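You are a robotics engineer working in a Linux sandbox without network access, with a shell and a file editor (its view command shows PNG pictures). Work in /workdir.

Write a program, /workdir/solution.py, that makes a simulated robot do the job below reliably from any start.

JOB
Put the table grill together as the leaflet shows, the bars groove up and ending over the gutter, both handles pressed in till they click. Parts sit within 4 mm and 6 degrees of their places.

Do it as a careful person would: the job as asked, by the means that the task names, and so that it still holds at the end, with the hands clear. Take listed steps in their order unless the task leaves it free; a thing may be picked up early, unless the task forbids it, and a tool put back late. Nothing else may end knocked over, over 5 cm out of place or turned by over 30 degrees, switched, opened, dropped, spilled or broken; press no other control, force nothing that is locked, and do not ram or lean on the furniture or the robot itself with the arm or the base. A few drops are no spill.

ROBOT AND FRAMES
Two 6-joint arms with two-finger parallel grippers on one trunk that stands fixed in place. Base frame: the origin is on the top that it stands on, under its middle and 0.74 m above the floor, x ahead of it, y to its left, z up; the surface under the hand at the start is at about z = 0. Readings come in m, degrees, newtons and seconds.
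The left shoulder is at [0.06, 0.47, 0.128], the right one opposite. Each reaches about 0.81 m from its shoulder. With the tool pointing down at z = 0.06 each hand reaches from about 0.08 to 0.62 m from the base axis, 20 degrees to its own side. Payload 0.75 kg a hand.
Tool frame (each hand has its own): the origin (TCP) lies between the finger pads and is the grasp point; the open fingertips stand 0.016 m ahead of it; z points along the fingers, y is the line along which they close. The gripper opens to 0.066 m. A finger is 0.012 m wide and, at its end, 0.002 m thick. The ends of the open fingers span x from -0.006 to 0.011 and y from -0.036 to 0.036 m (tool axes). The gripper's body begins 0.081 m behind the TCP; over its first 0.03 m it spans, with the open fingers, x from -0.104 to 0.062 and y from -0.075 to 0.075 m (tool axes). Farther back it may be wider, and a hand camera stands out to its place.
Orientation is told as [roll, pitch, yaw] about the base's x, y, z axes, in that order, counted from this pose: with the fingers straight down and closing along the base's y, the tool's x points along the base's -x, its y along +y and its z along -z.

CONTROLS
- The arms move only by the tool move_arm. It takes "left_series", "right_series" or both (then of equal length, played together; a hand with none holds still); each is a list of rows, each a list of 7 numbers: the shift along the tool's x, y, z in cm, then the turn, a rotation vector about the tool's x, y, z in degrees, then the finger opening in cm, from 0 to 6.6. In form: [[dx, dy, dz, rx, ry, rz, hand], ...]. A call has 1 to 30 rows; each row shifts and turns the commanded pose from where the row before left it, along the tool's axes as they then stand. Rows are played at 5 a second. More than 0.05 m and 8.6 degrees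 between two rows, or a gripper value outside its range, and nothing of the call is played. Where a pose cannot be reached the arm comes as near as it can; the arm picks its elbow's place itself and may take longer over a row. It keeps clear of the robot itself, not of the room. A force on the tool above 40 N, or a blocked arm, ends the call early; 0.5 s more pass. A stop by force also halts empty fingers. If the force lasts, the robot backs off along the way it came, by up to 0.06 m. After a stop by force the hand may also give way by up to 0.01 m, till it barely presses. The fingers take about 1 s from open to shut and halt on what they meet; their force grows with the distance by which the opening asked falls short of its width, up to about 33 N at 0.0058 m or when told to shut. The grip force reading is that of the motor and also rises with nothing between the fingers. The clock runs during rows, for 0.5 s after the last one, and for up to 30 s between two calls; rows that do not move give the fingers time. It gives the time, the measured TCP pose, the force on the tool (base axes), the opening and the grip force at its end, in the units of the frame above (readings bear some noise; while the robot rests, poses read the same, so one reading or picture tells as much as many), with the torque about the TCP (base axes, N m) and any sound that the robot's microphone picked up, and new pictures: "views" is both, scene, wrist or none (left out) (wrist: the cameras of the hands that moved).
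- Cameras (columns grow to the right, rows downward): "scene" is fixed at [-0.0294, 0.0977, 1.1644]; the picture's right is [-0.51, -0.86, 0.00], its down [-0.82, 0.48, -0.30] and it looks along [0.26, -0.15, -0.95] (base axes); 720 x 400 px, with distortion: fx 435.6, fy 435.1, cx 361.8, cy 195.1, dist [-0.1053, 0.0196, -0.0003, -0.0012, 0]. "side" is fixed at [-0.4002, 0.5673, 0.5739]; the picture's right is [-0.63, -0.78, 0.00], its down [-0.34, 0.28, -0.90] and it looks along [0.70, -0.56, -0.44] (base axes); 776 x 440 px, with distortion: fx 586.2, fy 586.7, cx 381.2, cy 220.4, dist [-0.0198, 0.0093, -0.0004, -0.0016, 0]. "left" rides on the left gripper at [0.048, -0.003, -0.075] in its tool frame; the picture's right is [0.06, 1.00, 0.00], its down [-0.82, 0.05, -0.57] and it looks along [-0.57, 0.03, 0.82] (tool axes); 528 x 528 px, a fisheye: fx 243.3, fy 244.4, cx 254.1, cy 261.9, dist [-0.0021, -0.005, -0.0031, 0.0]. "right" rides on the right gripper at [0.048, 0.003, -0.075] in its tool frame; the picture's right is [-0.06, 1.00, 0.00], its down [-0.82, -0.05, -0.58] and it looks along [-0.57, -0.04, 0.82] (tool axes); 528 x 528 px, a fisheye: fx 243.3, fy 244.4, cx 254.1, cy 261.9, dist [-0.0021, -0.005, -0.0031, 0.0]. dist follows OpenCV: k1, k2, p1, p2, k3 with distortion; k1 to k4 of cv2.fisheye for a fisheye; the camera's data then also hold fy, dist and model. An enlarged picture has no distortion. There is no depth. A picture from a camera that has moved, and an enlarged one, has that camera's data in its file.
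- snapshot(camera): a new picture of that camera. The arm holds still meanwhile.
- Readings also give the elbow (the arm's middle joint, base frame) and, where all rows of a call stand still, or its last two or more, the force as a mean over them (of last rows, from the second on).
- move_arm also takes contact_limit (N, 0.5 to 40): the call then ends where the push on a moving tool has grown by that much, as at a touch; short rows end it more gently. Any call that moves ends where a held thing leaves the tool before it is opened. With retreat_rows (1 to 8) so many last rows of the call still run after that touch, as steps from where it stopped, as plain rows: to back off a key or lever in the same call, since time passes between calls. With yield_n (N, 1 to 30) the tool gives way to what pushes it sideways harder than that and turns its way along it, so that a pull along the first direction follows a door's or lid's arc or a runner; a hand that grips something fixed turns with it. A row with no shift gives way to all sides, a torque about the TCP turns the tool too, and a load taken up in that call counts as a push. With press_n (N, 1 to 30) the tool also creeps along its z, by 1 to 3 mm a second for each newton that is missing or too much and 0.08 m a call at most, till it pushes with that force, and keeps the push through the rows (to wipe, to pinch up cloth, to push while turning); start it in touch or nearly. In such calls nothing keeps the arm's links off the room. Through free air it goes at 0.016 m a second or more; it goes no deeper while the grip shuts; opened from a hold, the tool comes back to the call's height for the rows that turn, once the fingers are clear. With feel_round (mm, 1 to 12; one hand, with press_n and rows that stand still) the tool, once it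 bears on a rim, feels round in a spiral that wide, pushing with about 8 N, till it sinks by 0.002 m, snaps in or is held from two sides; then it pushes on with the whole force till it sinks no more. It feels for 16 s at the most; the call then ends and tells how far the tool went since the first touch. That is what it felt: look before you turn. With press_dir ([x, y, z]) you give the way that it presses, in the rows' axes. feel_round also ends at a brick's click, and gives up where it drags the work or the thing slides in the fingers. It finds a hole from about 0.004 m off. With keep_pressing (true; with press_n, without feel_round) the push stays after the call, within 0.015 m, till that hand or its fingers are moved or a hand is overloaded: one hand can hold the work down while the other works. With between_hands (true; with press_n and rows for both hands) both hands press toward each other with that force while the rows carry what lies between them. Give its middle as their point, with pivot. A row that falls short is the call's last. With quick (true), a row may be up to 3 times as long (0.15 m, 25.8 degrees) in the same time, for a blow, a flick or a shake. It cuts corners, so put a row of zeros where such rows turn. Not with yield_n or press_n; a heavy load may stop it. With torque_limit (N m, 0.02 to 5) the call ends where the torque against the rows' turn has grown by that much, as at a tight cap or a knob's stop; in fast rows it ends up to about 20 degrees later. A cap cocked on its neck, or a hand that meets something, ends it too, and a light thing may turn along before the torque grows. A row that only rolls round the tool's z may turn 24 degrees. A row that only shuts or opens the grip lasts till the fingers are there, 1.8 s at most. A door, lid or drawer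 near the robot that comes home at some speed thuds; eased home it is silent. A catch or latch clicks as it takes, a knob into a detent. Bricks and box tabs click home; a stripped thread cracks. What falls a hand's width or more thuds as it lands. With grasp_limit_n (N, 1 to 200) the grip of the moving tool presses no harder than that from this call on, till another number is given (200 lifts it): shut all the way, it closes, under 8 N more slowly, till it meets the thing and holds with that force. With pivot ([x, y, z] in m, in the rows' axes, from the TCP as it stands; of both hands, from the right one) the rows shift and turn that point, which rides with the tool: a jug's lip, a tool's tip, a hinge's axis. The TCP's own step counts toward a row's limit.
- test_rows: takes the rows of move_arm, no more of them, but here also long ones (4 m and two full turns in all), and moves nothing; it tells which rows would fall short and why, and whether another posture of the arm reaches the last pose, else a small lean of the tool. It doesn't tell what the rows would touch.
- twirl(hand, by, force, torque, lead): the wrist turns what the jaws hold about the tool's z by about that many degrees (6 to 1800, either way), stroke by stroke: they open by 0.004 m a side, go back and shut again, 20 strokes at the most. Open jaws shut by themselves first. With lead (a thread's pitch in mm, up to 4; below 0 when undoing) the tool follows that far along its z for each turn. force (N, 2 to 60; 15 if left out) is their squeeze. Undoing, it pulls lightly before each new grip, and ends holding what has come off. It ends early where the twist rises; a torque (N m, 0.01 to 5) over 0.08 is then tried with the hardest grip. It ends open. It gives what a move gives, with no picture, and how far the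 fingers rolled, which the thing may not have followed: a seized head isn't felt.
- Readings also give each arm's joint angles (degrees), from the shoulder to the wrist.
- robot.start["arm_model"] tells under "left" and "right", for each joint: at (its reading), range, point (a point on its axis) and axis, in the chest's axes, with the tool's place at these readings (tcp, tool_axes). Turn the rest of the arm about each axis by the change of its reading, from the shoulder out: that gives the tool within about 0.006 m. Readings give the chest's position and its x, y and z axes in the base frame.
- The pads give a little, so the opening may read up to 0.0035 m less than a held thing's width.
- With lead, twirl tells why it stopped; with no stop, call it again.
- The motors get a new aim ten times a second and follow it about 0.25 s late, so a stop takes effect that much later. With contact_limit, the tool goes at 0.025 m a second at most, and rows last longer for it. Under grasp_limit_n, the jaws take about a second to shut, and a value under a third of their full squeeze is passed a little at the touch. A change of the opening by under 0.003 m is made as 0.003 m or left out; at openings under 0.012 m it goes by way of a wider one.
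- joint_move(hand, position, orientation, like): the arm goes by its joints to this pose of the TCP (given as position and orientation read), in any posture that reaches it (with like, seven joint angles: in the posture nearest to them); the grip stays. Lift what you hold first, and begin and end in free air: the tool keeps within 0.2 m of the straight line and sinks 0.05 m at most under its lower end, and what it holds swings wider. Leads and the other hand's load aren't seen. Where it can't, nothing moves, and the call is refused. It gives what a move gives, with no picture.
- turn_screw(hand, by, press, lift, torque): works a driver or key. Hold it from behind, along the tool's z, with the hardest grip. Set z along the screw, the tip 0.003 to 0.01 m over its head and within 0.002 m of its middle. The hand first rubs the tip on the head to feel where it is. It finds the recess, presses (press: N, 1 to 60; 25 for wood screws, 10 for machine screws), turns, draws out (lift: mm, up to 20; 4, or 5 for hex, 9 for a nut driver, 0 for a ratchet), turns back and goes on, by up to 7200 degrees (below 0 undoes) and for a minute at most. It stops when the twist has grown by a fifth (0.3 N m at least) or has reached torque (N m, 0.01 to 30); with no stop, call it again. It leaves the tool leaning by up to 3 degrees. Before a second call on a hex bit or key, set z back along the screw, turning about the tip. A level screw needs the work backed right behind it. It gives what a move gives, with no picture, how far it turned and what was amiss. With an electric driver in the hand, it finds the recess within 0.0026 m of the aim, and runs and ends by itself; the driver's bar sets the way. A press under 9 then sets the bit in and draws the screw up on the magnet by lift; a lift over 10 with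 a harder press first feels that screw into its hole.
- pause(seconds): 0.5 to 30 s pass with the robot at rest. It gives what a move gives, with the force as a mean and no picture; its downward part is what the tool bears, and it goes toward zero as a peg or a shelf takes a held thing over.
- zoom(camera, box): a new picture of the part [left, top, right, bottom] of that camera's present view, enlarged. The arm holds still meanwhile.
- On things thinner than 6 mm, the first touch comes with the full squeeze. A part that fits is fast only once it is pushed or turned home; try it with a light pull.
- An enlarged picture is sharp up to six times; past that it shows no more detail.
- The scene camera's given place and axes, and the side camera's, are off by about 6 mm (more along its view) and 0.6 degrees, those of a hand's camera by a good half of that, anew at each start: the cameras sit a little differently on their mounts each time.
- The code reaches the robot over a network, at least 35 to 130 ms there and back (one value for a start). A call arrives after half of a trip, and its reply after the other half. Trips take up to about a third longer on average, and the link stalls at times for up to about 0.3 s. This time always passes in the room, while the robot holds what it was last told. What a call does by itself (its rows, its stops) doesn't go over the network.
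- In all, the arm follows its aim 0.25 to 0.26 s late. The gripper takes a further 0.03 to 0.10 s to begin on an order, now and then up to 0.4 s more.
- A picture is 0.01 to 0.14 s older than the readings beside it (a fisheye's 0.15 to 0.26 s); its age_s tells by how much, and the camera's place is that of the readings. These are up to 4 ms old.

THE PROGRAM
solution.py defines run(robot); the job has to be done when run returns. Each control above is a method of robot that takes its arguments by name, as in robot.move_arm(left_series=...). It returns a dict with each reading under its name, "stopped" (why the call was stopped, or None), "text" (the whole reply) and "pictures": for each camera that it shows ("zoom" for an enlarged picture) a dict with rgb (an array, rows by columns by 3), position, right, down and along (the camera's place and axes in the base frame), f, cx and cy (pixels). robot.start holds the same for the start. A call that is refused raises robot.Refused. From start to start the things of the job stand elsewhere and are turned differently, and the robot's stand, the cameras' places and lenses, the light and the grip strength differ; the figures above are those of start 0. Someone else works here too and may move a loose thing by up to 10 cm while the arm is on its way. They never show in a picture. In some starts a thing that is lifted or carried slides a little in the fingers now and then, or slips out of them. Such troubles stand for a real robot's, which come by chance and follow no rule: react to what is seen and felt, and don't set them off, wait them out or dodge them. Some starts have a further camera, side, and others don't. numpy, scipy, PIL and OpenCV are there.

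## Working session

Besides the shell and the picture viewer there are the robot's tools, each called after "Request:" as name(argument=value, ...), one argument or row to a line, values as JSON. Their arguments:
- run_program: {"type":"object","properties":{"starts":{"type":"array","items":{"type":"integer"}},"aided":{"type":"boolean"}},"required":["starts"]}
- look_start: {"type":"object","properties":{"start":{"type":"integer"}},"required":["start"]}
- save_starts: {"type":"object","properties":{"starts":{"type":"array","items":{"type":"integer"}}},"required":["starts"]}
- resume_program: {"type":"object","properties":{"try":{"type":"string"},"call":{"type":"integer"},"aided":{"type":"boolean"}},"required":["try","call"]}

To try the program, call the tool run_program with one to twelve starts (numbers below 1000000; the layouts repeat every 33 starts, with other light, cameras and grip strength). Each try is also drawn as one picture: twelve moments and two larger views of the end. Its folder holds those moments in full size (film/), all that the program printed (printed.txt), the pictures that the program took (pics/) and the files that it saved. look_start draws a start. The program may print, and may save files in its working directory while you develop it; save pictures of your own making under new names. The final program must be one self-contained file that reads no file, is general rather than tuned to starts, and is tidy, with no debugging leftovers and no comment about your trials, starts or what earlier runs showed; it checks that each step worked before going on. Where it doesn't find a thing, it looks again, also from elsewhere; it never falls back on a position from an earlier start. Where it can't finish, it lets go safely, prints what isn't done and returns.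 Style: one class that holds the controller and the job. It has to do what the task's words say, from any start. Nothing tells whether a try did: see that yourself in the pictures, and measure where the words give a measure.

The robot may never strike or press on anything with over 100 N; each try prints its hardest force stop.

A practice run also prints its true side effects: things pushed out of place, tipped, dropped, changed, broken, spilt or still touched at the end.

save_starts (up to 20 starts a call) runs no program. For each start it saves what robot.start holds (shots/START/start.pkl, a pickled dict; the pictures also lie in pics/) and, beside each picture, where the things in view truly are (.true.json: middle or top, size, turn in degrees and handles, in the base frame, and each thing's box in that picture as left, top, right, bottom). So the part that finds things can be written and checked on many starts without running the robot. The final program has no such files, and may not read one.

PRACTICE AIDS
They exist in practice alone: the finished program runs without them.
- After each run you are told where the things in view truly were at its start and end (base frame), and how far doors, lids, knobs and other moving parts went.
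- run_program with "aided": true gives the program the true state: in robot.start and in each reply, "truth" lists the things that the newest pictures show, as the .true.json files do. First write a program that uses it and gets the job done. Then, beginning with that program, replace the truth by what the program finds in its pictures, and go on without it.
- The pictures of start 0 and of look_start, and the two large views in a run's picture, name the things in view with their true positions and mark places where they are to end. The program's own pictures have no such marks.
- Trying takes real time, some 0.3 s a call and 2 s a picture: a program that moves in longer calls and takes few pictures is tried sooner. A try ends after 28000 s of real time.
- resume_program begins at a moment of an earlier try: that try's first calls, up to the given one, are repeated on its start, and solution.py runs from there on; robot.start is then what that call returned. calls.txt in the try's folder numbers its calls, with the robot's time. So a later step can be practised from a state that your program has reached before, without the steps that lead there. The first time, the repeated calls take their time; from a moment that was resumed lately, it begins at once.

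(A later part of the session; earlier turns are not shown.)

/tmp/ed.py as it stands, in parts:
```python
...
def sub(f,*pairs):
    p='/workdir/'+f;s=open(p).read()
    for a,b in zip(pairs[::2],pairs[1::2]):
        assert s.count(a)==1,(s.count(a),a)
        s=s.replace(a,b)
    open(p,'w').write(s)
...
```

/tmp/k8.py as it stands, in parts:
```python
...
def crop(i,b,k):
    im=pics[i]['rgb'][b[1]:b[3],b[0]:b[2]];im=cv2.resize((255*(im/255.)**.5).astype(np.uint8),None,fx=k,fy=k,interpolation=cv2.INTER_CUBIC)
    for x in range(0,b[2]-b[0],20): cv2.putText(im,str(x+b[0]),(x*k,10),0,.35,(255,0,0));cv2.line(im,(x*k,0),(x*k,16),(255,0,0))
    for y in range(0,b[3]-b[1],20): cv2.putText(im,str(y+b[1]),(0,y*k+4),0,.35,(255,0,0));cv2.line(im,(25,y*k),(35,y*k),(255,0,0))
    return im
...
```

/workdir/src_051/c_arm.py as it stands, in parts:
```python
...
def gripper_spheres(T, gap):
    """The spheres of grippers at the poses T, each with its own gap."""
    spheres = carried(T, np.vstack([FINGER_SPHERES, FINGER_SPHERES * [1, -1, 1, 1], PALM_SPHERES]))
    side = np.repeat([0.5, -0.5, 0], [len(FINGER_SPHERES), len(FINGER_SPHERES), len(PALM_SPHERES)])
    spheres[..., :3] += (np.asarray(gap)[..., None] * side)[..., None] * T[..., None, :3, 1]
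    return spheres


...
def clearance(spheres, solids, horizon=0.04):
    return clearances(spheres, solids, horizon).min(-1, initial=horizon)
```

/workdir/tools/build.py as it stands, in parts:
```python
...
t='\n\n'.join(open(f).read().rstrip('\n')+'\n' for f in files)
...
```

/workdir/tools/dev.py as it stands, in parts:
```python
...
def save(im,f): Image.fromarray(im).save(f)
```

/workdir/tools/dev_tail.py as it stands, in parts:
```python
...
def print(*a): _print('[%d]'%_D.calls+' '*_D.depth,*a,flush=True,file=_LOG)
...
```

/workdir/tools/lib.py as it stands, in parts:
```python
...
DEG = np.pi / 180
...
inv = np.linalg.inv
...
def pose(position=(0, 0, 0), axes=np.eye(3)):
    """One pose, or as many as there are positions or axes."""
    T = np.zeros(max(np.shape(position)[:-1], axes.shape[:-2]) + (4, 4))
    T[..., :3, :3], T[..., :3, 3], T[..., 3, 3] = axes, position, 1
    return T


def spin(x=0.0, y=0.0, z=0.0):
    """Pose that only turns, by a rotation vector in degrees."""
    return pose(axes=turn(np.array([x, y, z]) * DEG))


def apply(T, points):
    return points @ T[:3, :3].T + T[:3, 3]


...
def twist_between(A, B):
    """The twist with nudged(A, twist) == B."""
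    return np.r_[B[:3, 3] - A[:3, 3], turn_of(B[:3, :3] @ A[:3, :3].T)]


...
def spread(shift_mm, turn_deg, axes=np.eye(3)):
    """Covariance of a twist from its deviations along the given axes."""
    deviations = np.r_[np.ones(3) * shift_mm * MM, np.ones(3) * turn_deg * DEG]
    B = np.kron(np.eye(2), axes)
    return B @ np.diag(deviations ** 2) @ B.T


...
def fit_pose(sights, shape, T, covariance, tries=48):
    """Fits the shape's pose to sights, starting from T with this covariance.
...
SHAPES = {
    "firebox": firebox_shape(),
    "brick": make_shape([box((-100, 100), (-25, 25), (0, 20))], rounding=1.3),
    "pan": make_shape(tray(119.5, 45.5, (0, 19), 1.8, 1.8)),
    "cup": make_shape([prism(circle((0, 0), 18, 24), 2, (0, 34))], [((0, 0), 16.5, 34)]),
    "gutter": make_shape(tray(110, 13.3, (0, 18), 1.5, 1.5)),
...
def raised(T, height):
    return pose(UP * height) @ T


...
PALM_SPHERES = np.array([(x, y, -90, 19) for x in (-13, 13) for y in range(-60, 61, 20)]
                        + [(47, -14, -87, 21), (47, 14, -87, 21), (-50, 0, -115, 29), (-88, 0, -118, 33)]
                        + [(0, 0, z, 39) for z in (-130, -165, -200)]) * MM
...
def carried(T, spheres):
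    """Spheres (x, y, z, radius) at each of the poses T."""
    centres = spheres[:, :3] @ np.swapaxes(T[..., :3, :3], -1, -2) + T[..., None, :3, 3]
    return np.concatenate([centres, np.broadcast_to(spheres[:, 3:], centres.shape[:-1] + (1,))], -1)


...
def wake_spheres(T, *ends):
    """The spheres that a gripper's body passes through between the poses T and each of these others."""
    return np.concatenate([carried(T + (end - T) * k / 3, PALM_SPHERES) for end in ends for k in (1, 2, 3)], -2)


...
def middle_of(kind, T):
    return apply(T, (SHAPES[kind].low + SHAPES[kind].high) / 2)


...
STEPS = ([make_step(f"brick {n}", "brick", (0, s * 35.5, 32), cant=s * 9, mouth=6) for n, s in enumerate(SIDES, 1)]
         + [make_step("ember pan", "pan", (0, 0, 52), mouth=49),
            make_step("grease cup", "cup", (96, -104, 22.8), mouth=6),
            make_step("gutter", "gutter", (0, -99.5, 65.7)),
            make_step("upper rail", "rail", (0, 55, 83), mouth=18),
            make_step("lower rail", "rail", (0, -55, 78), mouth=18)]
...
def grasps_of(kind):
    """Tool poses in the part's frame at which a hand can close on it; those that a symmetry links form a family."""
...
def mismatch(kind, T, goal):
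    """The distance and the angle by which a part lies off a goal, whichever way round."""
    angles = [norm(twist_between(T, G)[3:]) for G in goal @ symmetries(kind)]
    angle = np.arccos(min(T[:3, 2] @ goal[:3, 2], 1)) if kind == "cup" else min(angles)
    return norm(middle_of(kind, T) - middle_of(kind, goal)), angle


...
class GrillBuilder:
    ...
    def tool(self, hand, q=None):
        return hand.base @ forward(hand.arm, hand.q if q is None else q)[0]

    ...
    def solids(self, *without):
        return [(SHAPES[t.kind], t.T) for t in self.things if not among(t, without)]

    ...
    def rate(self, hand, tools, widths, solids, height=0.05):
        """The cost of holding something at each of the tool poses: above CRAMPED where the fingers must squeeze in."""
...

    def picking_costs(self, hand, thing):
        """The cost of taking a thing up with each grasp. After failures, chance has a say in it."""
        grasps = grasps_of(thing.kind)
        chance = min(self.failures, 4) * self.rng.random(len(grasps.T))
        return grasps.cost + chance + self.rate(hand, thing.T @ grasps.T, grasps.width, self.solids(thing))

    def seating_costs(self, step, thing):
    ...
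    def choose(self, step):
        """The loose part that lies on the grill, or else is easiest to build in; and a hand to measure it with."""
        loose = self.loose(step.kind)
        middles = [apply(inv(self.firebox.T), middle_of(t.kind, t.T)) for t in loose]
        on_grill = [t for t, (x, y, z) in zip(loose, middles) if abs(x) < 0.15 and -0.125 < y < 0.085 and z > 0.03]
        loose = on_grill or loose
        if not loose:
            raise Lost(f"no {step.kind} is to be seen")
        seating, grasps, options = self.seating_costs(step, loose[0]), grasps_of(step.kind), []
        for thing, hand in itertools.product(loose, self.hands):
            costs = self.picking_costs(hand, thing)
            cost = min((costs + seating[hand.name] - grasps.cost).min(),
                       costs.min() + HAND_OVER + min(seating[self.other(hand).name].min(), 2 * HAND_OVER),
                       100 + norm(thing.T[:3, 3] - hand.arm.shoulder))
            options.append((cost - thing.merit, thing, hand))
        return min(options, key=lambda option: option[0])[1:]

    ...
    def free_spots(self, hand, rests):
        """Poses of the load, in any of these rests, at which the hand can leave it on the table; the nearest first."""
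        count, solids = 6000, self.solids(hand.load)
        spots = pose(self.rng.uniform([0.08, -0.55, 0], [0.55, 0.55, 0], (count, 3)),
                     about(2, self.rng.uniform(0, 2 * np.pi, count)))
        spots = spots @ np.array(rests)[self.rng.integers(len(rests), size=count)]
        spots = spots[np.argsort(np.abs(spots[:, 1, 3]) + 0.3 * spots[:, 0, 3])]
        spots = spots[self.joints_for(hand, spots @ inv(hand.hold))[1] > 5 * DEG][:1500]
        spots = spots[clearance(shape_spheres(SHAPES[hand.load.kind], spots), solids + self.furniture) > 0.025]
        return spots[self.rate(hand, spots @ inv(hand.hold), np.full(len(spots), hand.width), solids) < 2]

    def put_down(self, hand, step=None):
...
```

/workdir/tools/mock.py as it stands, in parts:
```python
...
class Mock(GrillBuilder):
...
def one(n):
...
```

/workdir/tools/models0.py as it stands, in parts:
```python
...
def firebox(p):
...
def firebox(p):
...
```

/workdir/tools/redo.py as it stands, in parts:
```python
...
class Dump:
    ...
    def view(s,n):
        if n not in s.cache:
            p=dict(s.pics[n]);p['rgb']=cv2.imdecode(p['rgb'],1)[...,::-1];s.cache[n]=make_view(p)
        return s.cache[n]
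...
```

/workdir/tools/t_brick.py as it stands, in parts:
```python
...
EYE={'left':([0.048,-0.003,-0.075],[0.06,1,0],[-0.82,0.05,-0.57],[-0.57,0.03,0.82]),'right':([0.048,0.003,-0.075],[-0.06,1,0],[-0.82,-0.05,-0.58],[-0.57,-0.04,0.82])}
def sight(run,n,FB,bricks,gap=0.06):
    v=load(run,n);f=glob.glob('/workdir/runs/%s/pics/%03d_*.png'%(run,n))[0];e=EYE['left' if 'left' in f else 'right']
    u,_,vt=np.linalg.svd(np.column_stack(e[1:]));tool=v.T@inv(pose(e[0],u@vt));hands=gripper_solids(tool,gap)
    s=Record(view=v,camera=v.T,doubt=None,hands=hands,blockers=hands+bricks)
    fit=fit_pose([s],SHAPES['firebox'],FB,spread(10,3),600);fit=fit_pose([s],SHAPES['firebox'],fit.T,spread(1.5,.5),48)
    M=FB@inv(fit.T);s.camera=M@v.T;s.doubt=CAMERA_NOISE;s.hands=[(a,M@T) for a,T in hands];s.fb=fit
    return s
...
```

View /tmp/m219.jpg

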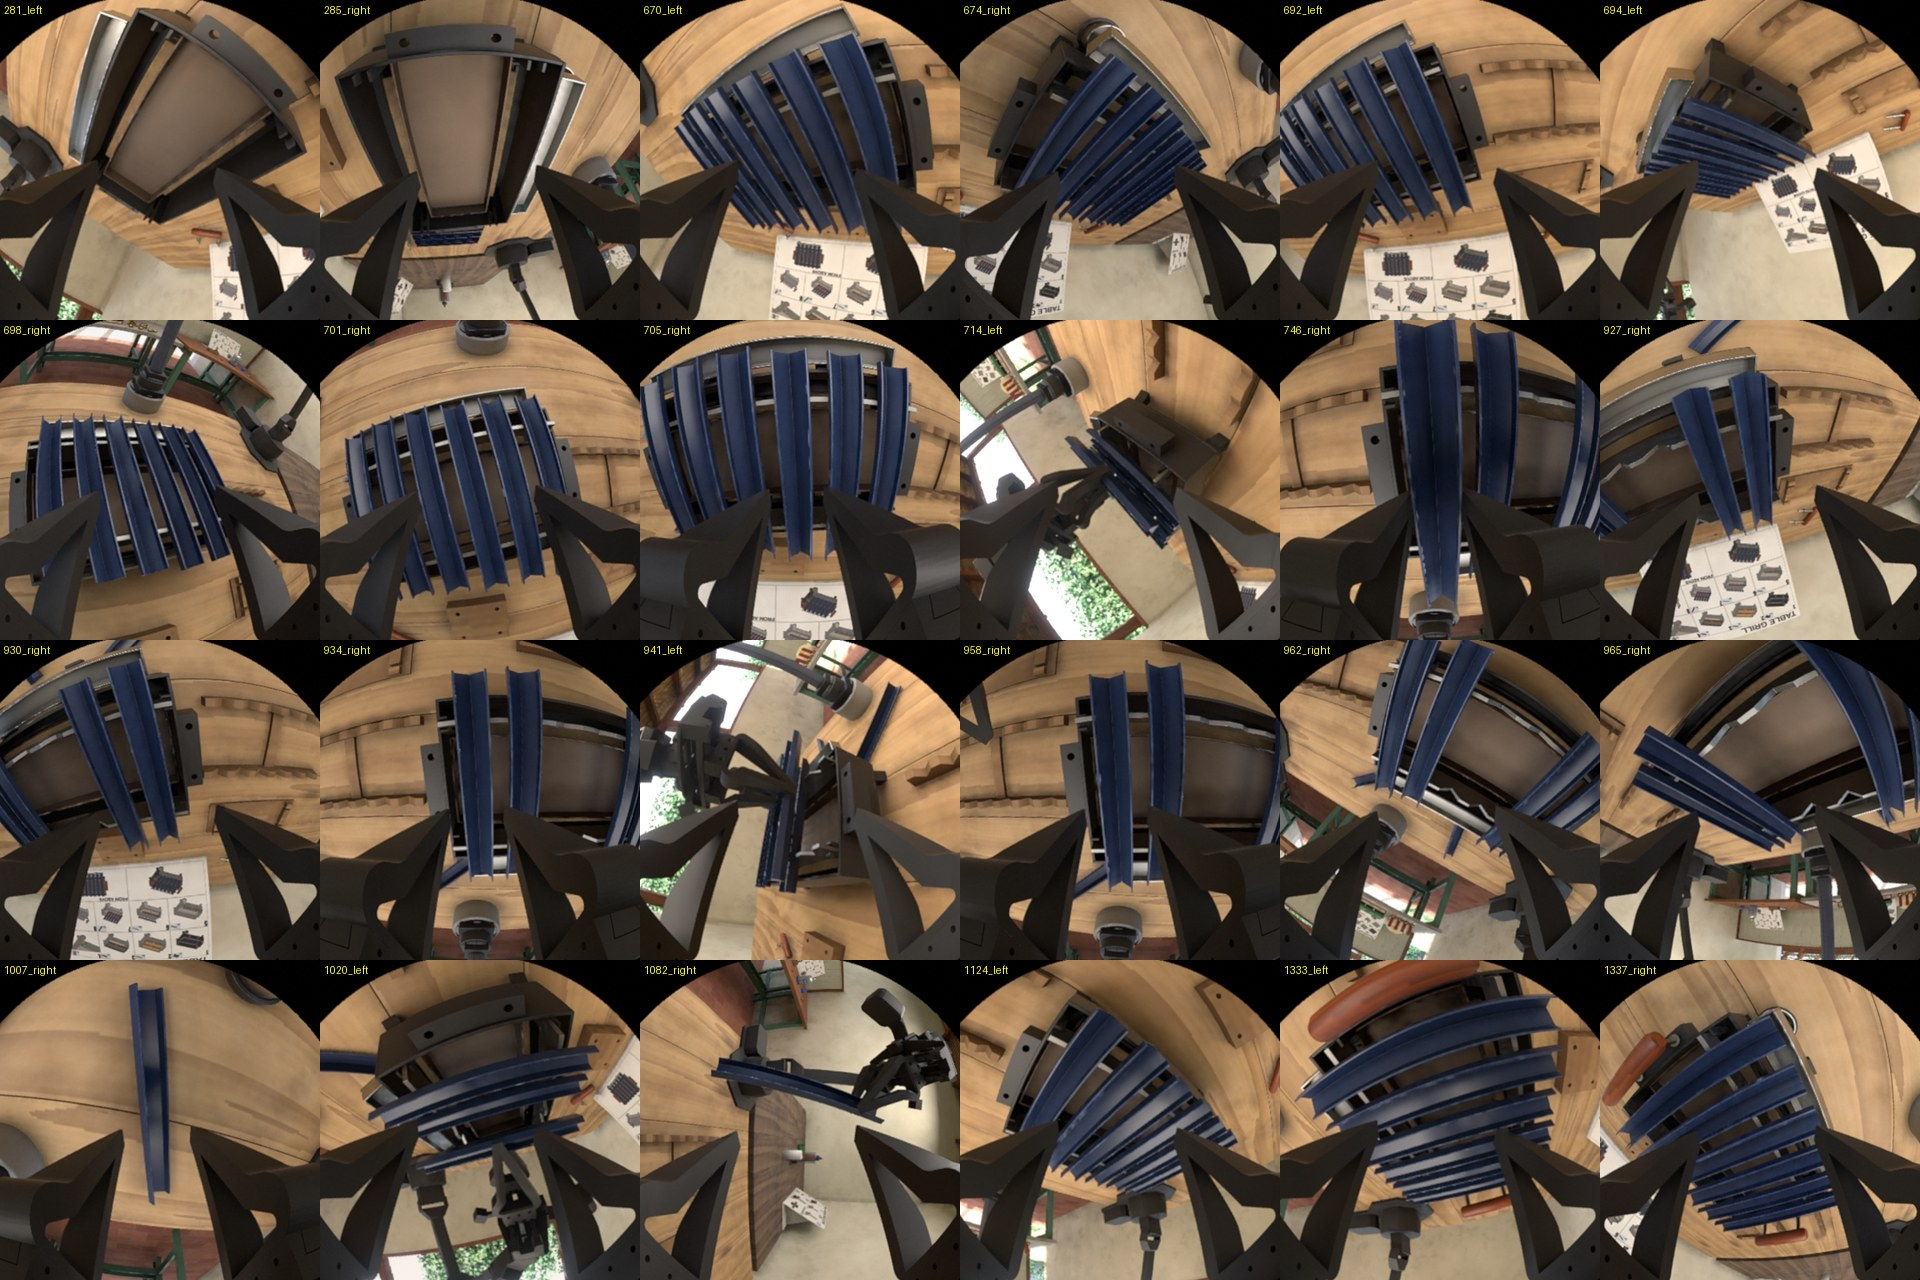

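```bash
cd /workdir && export OMP_NUM_THREADS=1 && cat > tools/t_gut.py <<'E'
import sys;sys.path.insert(0,'/workdir/tools')
from t_brick import *
run='052_start219';FB=pose([.287,-.087,0])@spin(z=-85)@pose([0,.0227,0]);G=FB@STEPS[4].seat
def nb(n): return sum(n>k for k in (396,430,465,532,587,651))
for g in sys.argv[1:]:
    ns=[int(n) for n in g.split(',')]
    oth=[(SHAPES[s.kind],FB@s.seat) for s in STEPS[:4]+STEPS[5:7]*(ns[0]>355)+STEPS[7:7+nb(ns[0]+2)]]
    ss=[sight(run,n,FB,oth+[(SHAPES['gutter'],G)],0.05) for n in ns]
    for s in ss: s.blockers=s.hands+[(SHAPES['firebox'],FB)]+oth
    fs=[fit_pose(ss,SHAPES['gutter'],G@pose([0,0,z])@spin(x=r),spread(2,(6,2,2),G[:3,:3])) for z,r in((0,0),(.004,15),(.004,-15),(.004,0))]
    f=max(fs,key=conviction);d=inv(G)@f.T
    print(g,'fb',[float(round(s.fb.support,2)) for s in ss],'mid',(middle_of('gutter',d)-[0,0,.009])*1e3,'rot',twist_between(np.eye(4),d)[3:]/DEG,'sup %.2f firm %.2f n %d | at seat %.2f'%(f.support,f.firmness,f.count,fs[0].support),flush=True)
E
(python3 tools/t_gut.py 281,285 360,364 430,431 465,466 510,512 532,534 > /tmp/a.txt &  python3 tools/t_gut.py 587,588 599,601 651,653 664,666 670,674 927,930 1333,1337 > /tmp/b.txt; wait); cat /tmp/a.txt /tmp/b.txt; awk '$2>800 && $2<1130 && $4!="move_arm"' runs/052_start219/calls.txt | awk '{printf "%s:%d ", $1,$2}'
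```

```text
281,285 fb [0.72, 0.71] mid [0.6 2.7 1.6] rot [-2.9 -0.4  0.2] sup 0.80 firm 0.78 n 135 | at seat 0.79
360,364 fb [0.62, 0.69] mid [0.5 1.7 0.5] rot [-3.7  0.6 -0.3] sup 0.74 firm 0.73 n 154 | at seat 0.74
430,431 fb [0.38, 0.71] mid [ 1.9 -5.1  2.1] rot [ 7.8  1.1 -0. ] sup 0.52 firm 0.37 n 140 | at seat 0.47
465,466 fb [0.45, 0.64] mid [-0.1  0.7  0.3] rot [16.  -1.4  0.1] sup 0.67 firm 0.02 n 85 | at seat 0.70
510,512 fb [0.44, 0.46] mid [-0.4 -0.2  2.7] rot [-1.7 -0.2 -1. ] sup 0.49 firm 0.42 n 89 | at seat 0.49
532,534 fb [0.59, 0.56] mid [0.2 1.9 2.9] rot [-11.1  -0.   -0.5] sup 0.70 firm 0.55 n 91 | at seat 0.71
587,588 fb [0.34, 0.62] mid [-0.9  2.5  1.9] rot [-14.4   0.9  -0.8] sup 0.53 firm 0.17 n 32 | at seat 0.43
599,601 fb [0.62, 0.68] mid [-0.1  1.4 -1.5] rot [ 0.8 -0.4  0. ] sup 0.76 firm 0.71 n 87 | at seat 0.76
651,653 fb [0.58, 0.7] mid [-0.5 -1.4  2.5] rot [ 2.1  2.3 -0.4] sup 0.54 firm 0.50 n 68 | at seat 0.55
664,666 fb [0.6, 0.7] mid [0.1 2.5 2.7] rot [-17.5   0.7  -0.2] sup 0.53 firm 0.50 n 56 | at seat 0.50
670,674 fb [0.7, 0.71] mid [ 0.7 -1.9  5. ] rot [-19.4   0.3  -0.1] sup 0.77 firm 0.77 n 150 | at seat 0.76
927,930 fb [0.52, 0.69] mid [-0.1 -2.7  4.7] rot [ 6.1 -0.6 -1.9] sup 0.54 firm 0.50 n 112 | at seat 0.51
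1333,1337 fb [0.4, 0.66] mid [ 2.5 -2.7  3.3] rot [ 3.8 -0.5 -0.2] sup 0.70 firm 0.43 n 65 | at seat 0.69
419:814 420:814 421:814 425:825 427:828 428:828 431:835 442:859 443:859 444:860 447:866 462:897 463:897 464:897 466:900 468:903 469:904 470:904 483:923 484:923 485:923 489:936 491:940 494:948 518:1000 519:1000 521:1004 522:1004 525:1011 536:1035 537:1035 548:1051 549:1051 550:1051 553:1059 554:1060 556:1063 557:1064 560:1069 578:1115 579:1115 581:1118 582:1118 
```

```bash
cd /workdir; python3 - <<'E'
from PIL import Image, ImageDraw
import glob
d='runs/052_start219/pics/'
ns=[431,466,512,534,571,588,599,601,630,633,639,651,653,664,666]
W=Image.new('RGB',(5*330,3*330))
for i,n in enumerate(ns):
    f=glob.glob(d+'%03d_*.png'%n)[0]
    im=Image.open(f).convert('RGB').crop((34,0,494,460)).resize((330,330),Image.LANCZOS);ImageDraw.Draw(im).text((4,4),f[len(d):-4],fill='yellow');W.paste(im,(i%5*330,i//5*330))
W.save('/tmp/m219.jpg',quality=88)
E
awk '$2>895 && $2<1130' runs/052_start219/calls.txt | awk '{printf "%s:%d%s ", $1,$2,($4=="move_arm"?"":substr($4,1,1))}'
```

```text
460:895 461:896 462:897s 463:897z 464:897s 465:900 466:900s 467:903 468:903s 469:904z 470:904s 471:906 472:907 473:908 474:909 475:910 476:912 477:914 478:915 479:917 480:918 481:920 482:923 483:923s 484:923z 485:923s 486:928 487:932 488:936 489:936s 490:940 491:940s 492:943 493:948 494:948s 495:950 496:951 497:952 498:954 499:955 500:956 501:957 502:960 503:964 504:968 505:970 506:972 507:974 508:975 509:977 510:978 511:979 512:982 513:987 514:990 515:995 516:999 517:1000 518:1000s 519:1000z 520:1004 521:1004s 522:1004z 523:1007 524:1011 525:1011s 526:1013 527:1014 528:1016 529:1017 530:1018 531:1020 532:1022 533:1028 534:1033 535:1035 536:1035s 537:1035s 538:1037 539:1039 540:1040 541:1041 542:1041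 543:1043 544:1045 545:1046 546:1048 547:1051 548:1051s 549:1051z 550:1051s 551:1055 552:1059 553:1059s 554:1060z 555:1063 556:1063s 557:1064z 558:1066 559:1069 560:1069s 561:1071 562:1072 563:1074 564:1075 565:1078 566:1084 567:1089 568:1091 569:1093 570:1095 571:1096 572:1097 573:1100 574:1104 575:1108 576:1114 577:1115 578:1115s 579:1115z 580:1118 581:1118s 582:1118z 583:1122 584:1127 
```

View /tmp/m219.jpg

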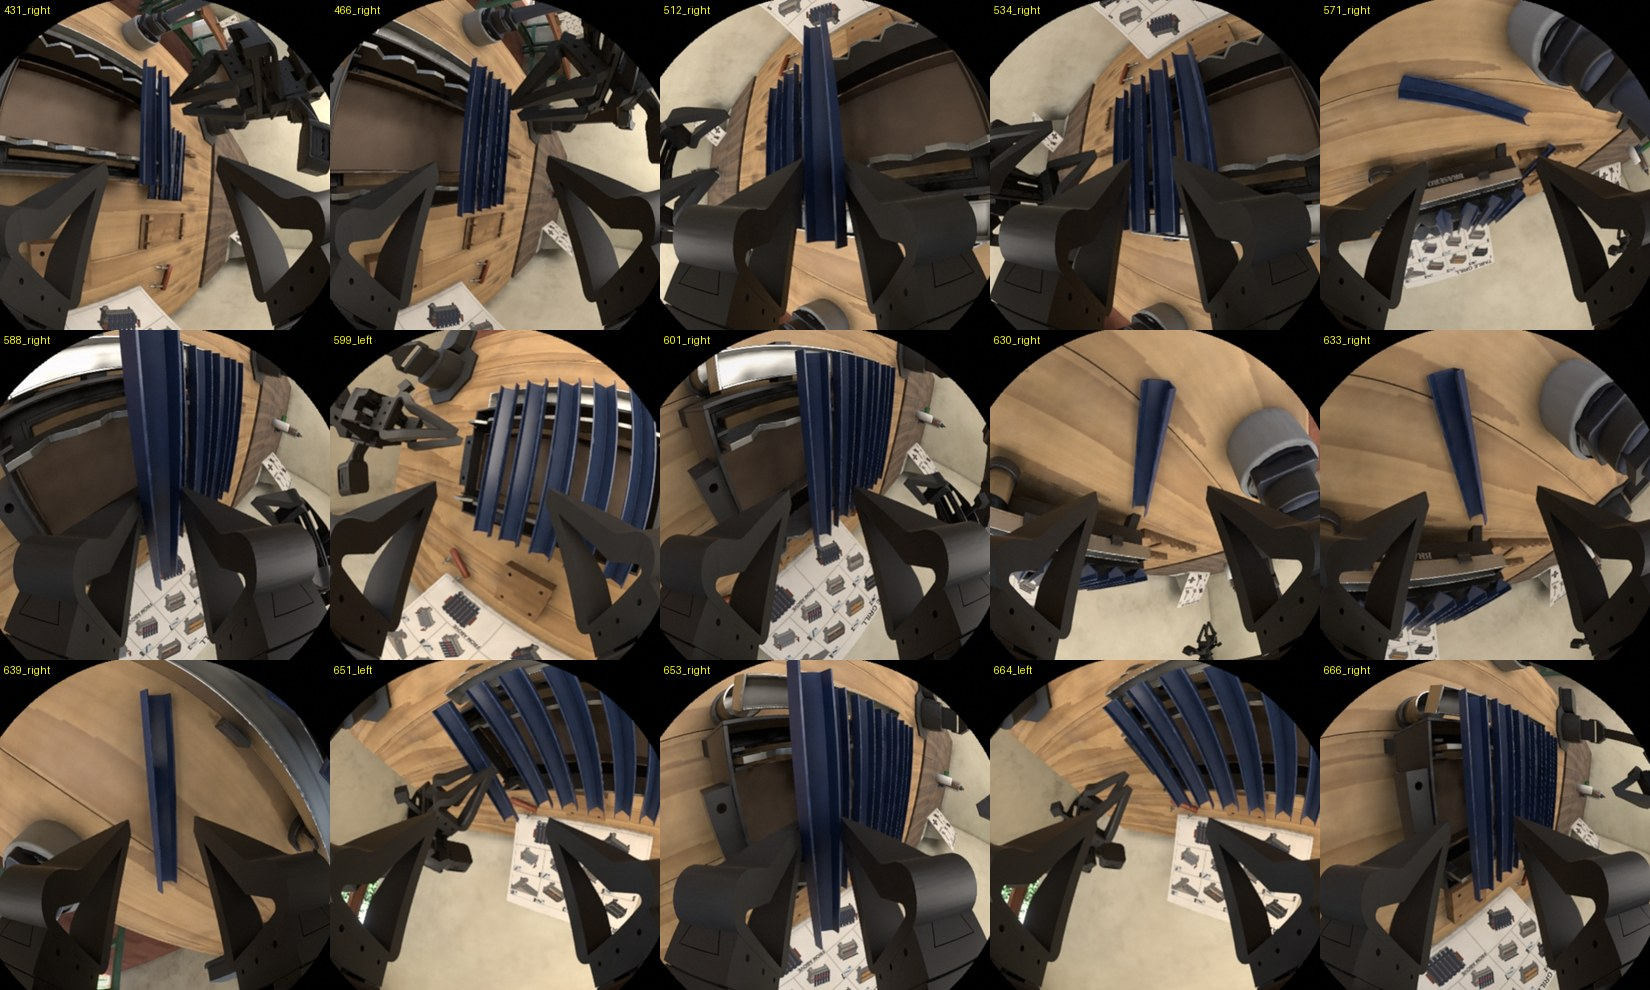

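```bash
cd /workdir && export OMP_NUM_THREADS=1 && sed -n 95,152p src/c_arm.py && cat > /tmp/t.py <<'E'
import sys;sys.path.insert(0,'/workdir/tools')
from t_brick import *
run='052_start219';FB=pose([.287,-.087,0])@spin(z=-85)@pose([0,.0227,0]);G=FB@STEPS[4].seat
oth=[(SHAPES[s.kind],FB@s.seat) for s in STEPS[:12]]
for n in (630,633,639):
    s=sight(run,n,FB,oth,0.05);e=EYE['right'];u,_,vt=np.linalg.svd(np.column_stack(e[1:]));cam=s.camera if s.fb.support>.5 else s.view.T;T=cam@inv(pose(e[0],u@vt))
    print(n,'fb %.2f'%s.fb.support,'tool',T[:3,3]*1e3,'z',T[:3,2]*10,'shift',(s.camera-s.view.T)[:3,3]*1e3)
for d in np.arange(0,.061,.01):
    Td=T@pose([0,0,d]);sp=gripper_spheres(Td,.036);c=np.array([clearance(x[None],[oth[4]]) for x in sp]);k=c.argmin()
    print('%.0f'%(d*1e3),'z %.0f'%(Td[2,3]*1e3),'gutter %.1f'%(c[k]*1e3),'sphere in tool',apply(inv(Td),sp[k,:3])*1e3,'r %.0f'%(sp[k,3]*1e3),'bars %.1f'%(clearance(sp,oth[7:])*1e3))
E
python3 /tmp/t.py
```

```text
    def section(half_width, y, z):
        return box((-half_width, half_width), y, (z,))
    solids = [np.vstack([section(6, (0, 1.5), 16), section(22, (0, 25), -39)]), box((-20, 20), (0, 40), (-78, -39))]
    solids += [prism(circle((s * 15.5, -48), 11.5, 8), 1, (0, 25)) for s in SIDES]
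    return make_shape(solids)


def finger_spheres():
    spheres = [(x, 15.5, z, 11.5) for x in (-15.5, 0, 15.5) for z in (-48, -64)]
    for u in np.linspace(0, 1, 12):
        for x in np.linspace(-1, 1, 3 if u < 0.4 else 5) * (6 + 16 * u):
            spheres += [(x, 1.5 + 23.5 * u, 16 - 55 * u, u), (x, 3 * u, 16 - 55 * u, 0)]
    return np.array(spheres) * MM


FINGER, FINGER_SPHERES = finger_shape(), finger_spheres()
PALM = make_shape([box((-32, 32), (-77, 77), (-105, -73)), box((32, 66), (-30, 30), (-105, -68)),
                   box((-115, -32), (-30, 30), (-145, -90)), box((-35, 35), (-35, 35), (-235, -105))], step=100)
PALM_SPHERES = np.array([(x, y, -90, 19) for x in (-13, 13) for y in range(-60, 61, 20)]
                        + [(47, -14, -87, 21), (47, 14, -87, 21), (-50, 0, -115, 29), (-88, 0, -118, 33)]
                        + [(0, 0, z, 39) for z in (-130, -165, -200)]) * MM
LINK = make_shape([box((-40, 40), (-40, 40), (-40, 345))], step=400)
MAST = make_shape([prism(circle((0, 0), 57, 8), 2, (0, 80)), prism(circle((0, 0), 38, 8), 2, (80, 130)),
                   np.vstack([prism(circle((x, 0), 28, 8), 2, (z,)) for x, z in ((0, 130), (-140, 620))])], step=600)
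FOOT = make_shape([prism(circle((0, 0), 100, 8), 2, (0, 80)), prism(circle((0, 0), 65, 8), 2, (80, 170))], step=600)


def carried(T, spheres):
    """Spheres (x, y, z, radius) at each of the poses T."""
    centres = spheres[:, :3] @ np.swapaxes(T[..., :3, :3], -1, -2) + T[..., None, :3, 3]
    return np.concatenate([centres, np.broadcast_to(spheres[:, 3:], centres.shape[:-1] + (1,))], -1)


def gripper_spheres(T, gap):
    """The spheres of grippers at the poses T, each with its own gap."""
    spheres = carried(T, np.vstack([FINGER_SPHERES, FINGER_SPHERES * [1, -1, 1, 1], PALM_SPHERES]))
    side = np.repeat([0.5, -0.5, 0], [len(FINGER_SPHERES), len(FINGER_SPHERES), len(PALM_SPHERES)])
    spheres[..., :3] += (np.asarray(gap)[..., None] * side)[..., None] * T[..., None, :3, 1]
    return spheres


def wake_spheres(T, *ends):
    """The spheres that a gripper's body passes through between the poses T and each of these others."""
    return np.concatenate([carried(T + (end - T) * k / 3, PALM_SPHERES) for end in ends for k in (1, 2, 3)], -2)


def shape_spheres(shape, T):
    """Points on the edges of a shape at the poses T, as spheres without size."""
    return carried(T, np.insert(shape.mid[::len(shape.mid) // 80 + 1], 3, 0, axis=1))


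def height_of(spheres):
    return (spheres[..., 2] - spheres[..., 3]).min(-1)


def gripper_solids(T, gap):
    return [(FINGER, T @ spin(z=z) @ pose([0, gap / 2, 0])) for z in (0, 180)] + [(PALM, T)]

630 fb 0.72 tool [  88.5 -109.7   92.2] z [ 2.7  4.2 -8.6] shift [ 5.3 -5.8 -1.5]
633 fb 0.79 tool [103.1 -96.2  84.3] z [ 1.2  4.8 -8.7] shift [ 2.1 -5.4 -2.9]
639 fb 0.65 tool [125.9 -52.9  72.4] z [  0.5   0.  -10. ] shift [ 3.  -0.7 -2. ]
0 z 72 gutter 26.9 sphere in tool [ 15.5  33.5 -48. ] r 12 bars 27.3
10 z 62 gutter 24.3 sphere in tool [ 22.  43. -39.] r 1 bars 18.7
20 z 52 gutter 23.8 sphere in tool [ 22.  43. -39.] r 1 bars 12.5
30 z 42 gutter 23.2 sphere in tool [ 22.  43. -39.] r 1 bars 12.4
40 z 32 gutter 17.1 sphere in tool [ 47.  14. -87.] r 21 bars 12.3
50 z 22 gutter 7.1 sphere in tool [ 47.  14. -87.] r 21 bars 12.2
60 z 12 gutter 2.2 sphere in tool [ 47.  14. -87.] r 21 bars 12.1
```

```bash
cd /workdir && export OMP_NUM_THREADS=1 && head -12 tools/lib.py | cut -c1-200; head -8 tools/mock.py | cut -c1-200; grep -n "def clearance" -A14 src/a_geom.py | head -40; cat tools/audit.py | cut -c1-220; printf 'def run(robot):\n    pass\n' > solution.py
```

```text
"""Puts the table grill together as its leaflet shows.

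The scene camera finds the parts by their edges and colours. The hand cameras then measure each part on the table, in
the fingers and at its seat against the firebox, on which both arms are calibrated as the work goes on.
"""
import collections
import contextlib
import functools
import itertools
import re
from types import SimpleNamespace as Record

"""Kinematic mock: real planner, perfect perception."""
import sys,time,traceback;sys.path.insert(0,'/workdir/tools')
import lib
from layouts import *
np.set_printoptions(precision=3,suppress=True,linewidth=200)
def fake_fit(sights,shape,T,cov,tries=0):
    return Record(T=T,information=np.eye(6)*1e7,support=.8,each=np.full(len(sights),.8),count=100,firmness=.8)
class Mock(GrillBuilder):
"""Mock runs that list moves in which the hand's body (P), fingers (F) or forearm (A) go into something."""
import sys,traceback;sys.path.insert(0,'/workdir/tools')
import mock,lib
from mock import *
base=Mock.play
def play(s,hand,path,still=0,**kw):
    if len(path):
        q=np.array(path);T=s.tool(hand,q);g=gripper_spheres(T,max(hand.gap,hand.opening));n=len(PALM_SPHERES)
        names=[f.name for f in traceback.extract_stack()];names=[x for x in names[names.index('one')+1:] if x not in('play','follow','build_in','hand_over','put_down') or x=='put_down']
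        things=[t for t in s.things if t is not hand.load and t is not s.other(hand).load]
        sol=[(SHAPES[t.kind],t.T) for t in things]+s.furniture+s.arm_solids(s.other(hand));kinds=[t.kind for t in things]+['mast','foot','foot']+['arm']*5
        sets=[('P',g[:,-n:],.002),('F',g[:,:-n],-.003),('A',forearm_spheres(hand.arm,q),.005)]
        if hand.load and 'travel' not in names[-1:] and names[0]=='pick': sets.append(('L',shape_spheres(SHAPES[hand.load.kind],T@hand.hold),-.003))
        for tag,sp,lim in sets:
            r=clearances(sp,sol).min(0)
            if r.min()<lim: s.ev.append('[%s %s %s %.0f]'%('.'.join(names),tag,kinds[r.argmin()],r.min()*1e3))
    return base(s,hand,path,still,**kw)
Mock.play=play
def job(n):
    o=mock.one(n);head,rest=o.split('|',1)
    return head+'| '+'; '.join(x for x in rest.split('; ') if '[' in x or 'FAIL' in x)+' || hand-overs %d, put-downs %d'%(o.count('>'),o.count('down')-o.count('put_down'))
if __name__=='__main__':
    from multiprocessing import Pool
    with Pool(2) as p:
        for o in p.imap(job,[int(a) for a in sys.argv[1:]]): print(o[:700],flush=True)
```

Request:
resume_program(
  try="052_start219",
  call=525,
)

```text
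start 219: the program ran to its end; ended at 1012 s after 0 calls; force stops 0; side effects: none; picture: runs/053_start219/film.png
truly, at the start (base frame, m): grill firebox middle [0.287, -0.087, 0.051], turned -85.0 degrees; fire brick middle [0.293, -0.298, 0.01], turned 9.0 degrees; fire brick middle [0.32, -0.382, 0.01], turned 0.0 degrees; ember pan middle [0.442, -0.569, 0.01], turned 58.0 degrees; grease cup middle [0.581, -0.373, 0.017], turned -41.0 degrees; grease gutter middle [0.479, -0.29, 0.009], turned 98.0 degrees; notched rail middle [0.431, 0.21, 0.015], turned -91.0 degrees; notched rail middle [0.51, 0.2, 0.02], turned -90.0 degrees; grooved grill bar middle [0.315, 0.295, 0.019], turned -90.0 degrees; grooved grill bar middle [0.315, 0.257, 0.019], turned -90.0 degrees; grooved grill bar middle [0.315, 0.219, 0.019], turned -90.0 degrees; grooved grill bar middle [0.315, 0.181, 0.019], turned -90.0 degrees; grooved grill bar middle [0.315, 0.143, 0.019], turned -90.0 degrees; grooved grill bar middle [0.315, 0.105, 0.019], turned -90.0 degrees; wooden grill handle middle [0.581, -0.277, 0.011], turned 147.0 degrees; wooden grill handle middle [0.625, 0.194, 0.007], turned -109.0 degrees
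truly, at the end (base frame, m): grill firebox middle [0.287, -0.087, 0.051], turned -85.0 degrees; fire brick middle [0.345, -0.083, 0.042], turned -85.0 degrees; fire brick middle [0.275, -0.087, 0.042], turned 95.0 degrees; ember pan middle [0.309, -0.086, 0.062], turned 95.0 degrees; grease cup middle [0.215, -0.19, 0.039], turned -21.0 degrees; grease gutter middle [0.212, -0.094, 0.075], turned 95.0 degrees; notched rail middle [0.365, -0.081, 0.098], turned 95.0 degrees; notched rail middle [0.256, -0.09, 0.093], turned -85.0 degrees; grooved grill bar middle [0.293, 0.008, 0.108], turned -85.0 degrees; grooved grill bar middle [0.297, -0.029, 0.108], turned -85.0 degrees; grooved grill bar middle [0.3, -0.067, 0.108], turned 95.0 degrees; grooved grill bar middle [0.303, -0.105, 0.108], turned -85.0 degrees; grooved grill bar middle [0.315, 0.143, 0.019], turned -90.0 degrees; grooved grill bar middle [0.112, -0.052, 0.007], turned -20.0 degrees; wooden grill handle middle [0.581, -0.277, 0.011], turned 147.0 degrees; wooden grill handle middle [0.625, 0.194, 0.007], turned -109.0 degrees
```

```bash
cd /workdir && cp tools/final_051.py solution.py
```

```text
(no output)
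```

```bash
cd /workdir && export OMP_NUM_THREADS=1; grep -n "def clearance" -A12 src/c_arm.py src/a_geom.py | head -32; cat > tools/audit2.py <<'E'
"""Mock runs: least room between the hand's body and built-in parts during picks and put-downs."""
import sys,traceback;sys.path.insert(0,'/workdir/tools')
import mock,lib
from mock import *
base=Mock.play;W={}
def play(s,hand,path,still=0,**kw):
    if len(path) and s.placed:
        names=[f.name for f in traceback.extract_stack()];tag='put' if 'put_down' in names else 'pick' if 'pick' in names and 'travel' not in names and 'inspect' not in names else None
        if tag:
            r=clearance(carried(s.tool(hand,np.array(path)),PALM_SPHERES),[(SHAPES[t.kind],t.T) for t in s.placed.values()]).min();W[tag]=min(W.get(tag,1),r)
    return base(s,hand,path,still,**kw)
Mock.play=play
def job(n):
    W.clear();o=mock.one(n)
    return o[:170]+' || '+' '.join('%s %.0f'%(k,v*1e3) for k,v in W.items())
if __name__=='__main__':
    from multiprocessing import Pool
    with Pool(2) as p:
        for o in p.imap(job,[int(a) for a in sys.argv[1:]]): print(o,flush=True)
E
python3 - <<'E'
import sys; sys.path.insert(0,'tools')
from ed import sub
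sub('src/f_job.py','''    def picking_costs(self, hand, thing):
        """The cost of taking a thing up with each grasp. After failures, chance has a say in it."""
        grasps = grasps_of(thing.kind)
        chance = min(self.failures, 4) * self.rng.random(len(grasps.T))
        return grasps.cost + chance + self.rate(hand, thing.T @ grasps.T, grasps.width, self.solids(thing))
''','''    def rate_beside_grill(self, hand, tools, widths, thing):
        """The cost of holding a loose thing, raised where the hand's body would come near the parts that are in."""
        cost = self.rate(hand, tools, widths, self.solids(thing))
        usable = np.flatnonzero(np.isfinite(cost))
        if len(usable) and self.placed:
            T, grill = tools[usable], [(SHAPES[t.kind], t.T) for t in self.placed.values()]
            body = np.concatenate([carried(T, PALM_SPHERES), wake_spheres(T, raised(T, 0.05))], -2)
            cost[usable] += (np.maximum(0.025 - clearance(body, grill, 0.025), 0) / 0.007) ** 2
        return cost

    def picking_costs(self, hand, thing):
        """The cost of taking a thing up with each grasp. After failures, chance has a say in it."""
        grasps = grasps_of(thing.kind)
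        chance = min(self.failures, 4) * self.rng.random(len(grasps.T))
        return grasps.cost + chance + self.rate_beside_grill(hand, thing.T @ grasps.T, grasps.width, thing)
''')
sub('src/f_job.py','''        return spots[self.rate(hand, spots @ inv(hand.hold), np.full(len(spots), hand.width), solids) < 2]
''','''        costs = self.rate_beside_grill(hand, spots @ inv(hand.hold), np.full(len(spots), hand.width), hand.load)
        return spots[costs < 2]
''')
sub('src/f_job.py','''        """The loose part that lies on the grill, or else is easiest to build in; and a hand to measure it with."""
''','''        """The loose part at this seat, else on the grill, else the easiest to build in; and a hand to measure it."""
''')
sub('src/f_job.py','''        loose = on_grill or loose
''','''        at_seat = [t for t in on_grill if mismatch(t.kind, t.T, self.firebox.T @ step.seat)[0] < 0.015]
        loose = at_seat or on_grill or loose
''')
E
cat tools/build.py | head -30 | cut -c1-200; python3 tools/build.py final && python3 tools/lint.py && cp solution.py tools/final_054.py; cp tools/final_051.py solution.py; grep -c rate_beside_grill tools/lib.py; timeout 560 python3 tools/audit2.py 21 22 23 19 0 2 5 8 12 25 27 32 3 7 9 13 15 17 20 30
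```

```text
src/c_arm.py:169:def clearances(spheres, solids, horizon=0.04):
src/c_arm.py-170-    """The distance of each set of spheres from each of the (shape, pose) pairs, told up to a horizon."""
src/c_arm.py-171-    centres, radii = spheres[..., :3], spheres[..., 3]
src/c_arm.py-172-    rooms = np.full(radii.shape[:-1] + (len(solids),), horizon)
src/c_arm.py-173-    low, high = (f(centres.reshape(-1, 3), axis=0) + s * (horizon + 0.04) for f, s in ((np.min, -1), (np.max, 1)))
src/c_arm.py-174-    for k, (shape, T) in enumerate(solids):
src/c_arm.py-175-        corners = apply(T, shape.corners)
src/c_arm.py-176-        if (corners.max(0) < low).any() or (corners.min(0) > high).any():
src/c_arm.py-177-            continue
src/c_arm.py-178-        local = (centres - T[:3, 3]) @ T[:3, :3]
src/c_arm.py-179-        near = np.maximum(shape.low - local, local - shape.high).max(-1) - radii < horizon
src/c_arm.py-180-        if near.any():
src/c_arm.py-181-            room = np.full(radii.shape, horizon)
--
src/c_arm.py:187:def clearance(spheres, solids, horizon=0.04):
src/c_arm.py-188-    return clearances(spheres, solids, horizon).min(-1, initial=horizon)
"""build.py [final | dev [v=N] [resume=runs/X/state_N.pkl] [script=file]]"""
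import glob,sys,re,base64,zlib,pickle
files=sorted(glob.glob('/workdir/src/[a-z]_*.py'))
t='\n\n'.join(open(f).read().rstrip('\n')+'\n' for f in files)
open('/workdir/tools/lib.py','w').write(t)
opt=dict(a.split('=') for a in sys.argv[1:] if '=' in a)
if 'final' in sys.argv: open('/workdir/solution.py','w').write(t)
if 'dev' in sys.argv:
    res=None
    if 'resume' in opt:
        d=pickle.load(open(opt['resume'],'rb'))
        for h in d['hands']: h.lens.image=None
        res=(int(re.findall(r'\d+',opt['resume'])[-1]),base64.b64encode(zlib.compress(pickle.dumps(d))).decode())
    script=open(opt['script']).read() if 'script' in opt else 'def SCRIPT(b): b.build();b.finish();_print([s.name for s in b.open_steps()])\n'
    open('/workdir/solution.py','w').write(t+'\nVERBOSE=%s\nRESUME=%r\nDROP=%r\n'%(opt.get('v',1),res,'drop' in opt and (float(opt['drop']),opt.get('kinds','brick pan cup gutter rail bar handle')))+sc
unread attrs set()
unused globals []
2285 lines; over 120: 0 over 125: 0 max 120
no docstring: []
3
21: 30s calls 479 rows 4425 | b4 l>14; b5 down; b6 l>12; h1 r>10; h2 l>10 || pick 17 put 33
22: 24s calls 442 rows 4040 | b4 l>32; b5 l>14; b6 l>11 || pick 32
23: 24s calls 415 rows 3663 | b1 l>9 || pick 14
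19: 20s calls 451 rows 4233 | b1 r>9; b2 r>9; h2 r>10 || pick 7
0: 23s calls 440 rows 4028 | rail l>8; h1 l>10; h2 r>10 || pick 7
2: 23s calls 449 rows 4067 | gutter r>10; rail l>10; h1 l>10; h2 l>10 || pick 19
5: 31s calls 467 rows 4470 | b4 l>11; b5 l>33; h1 r>7; h2 l>6 || pick 9
8: 25s calls 437 rows 3894 | b6 l>13; h1 l>7; h2 r>6 || pick 12
12: 20s calls 398 rows 3537 |  || pick 31
25: 30s calls 441 rows 3968 | cup down; h1 l>10 || pick 14 put 28
27: 26s calls 432 rows 3987 | b6 l>12; h2 l>10 || pick 36
32: 24s calls 420 rows 3705 | rail l>8; h2 r>11 || pick 11
3: 32s calls 426 rows 3768 | cup down; h2 l>6 || pick 11 put 36
7: 25s calls 453 rows 4242 | b1 r>12; b2 r>12; pan r>8; h2 r>6 || pick 15
9: 30s calls 461 rows 4213 | cup down; gutter down; h1 l>6; h2 l>10 || pick 24 put 28
13: 23s calls 418 rows 3808 | b6 l>16 || pick 19
15: 27s calls 443 rows 4189 | b5 l>15; b6 l>23 || pick 24
17: 26s calls 419 rows 3747 | h1 r>7; h2 l>6 || pick 7
20: 24s calls 438 rows 3944 | rail l>8; h1 l>6; h2 l>10 || pick 35
30: 21s calls 445 rows 4022 | b2 r>13; h1 r>8; h2 l>13 || pick 37
```

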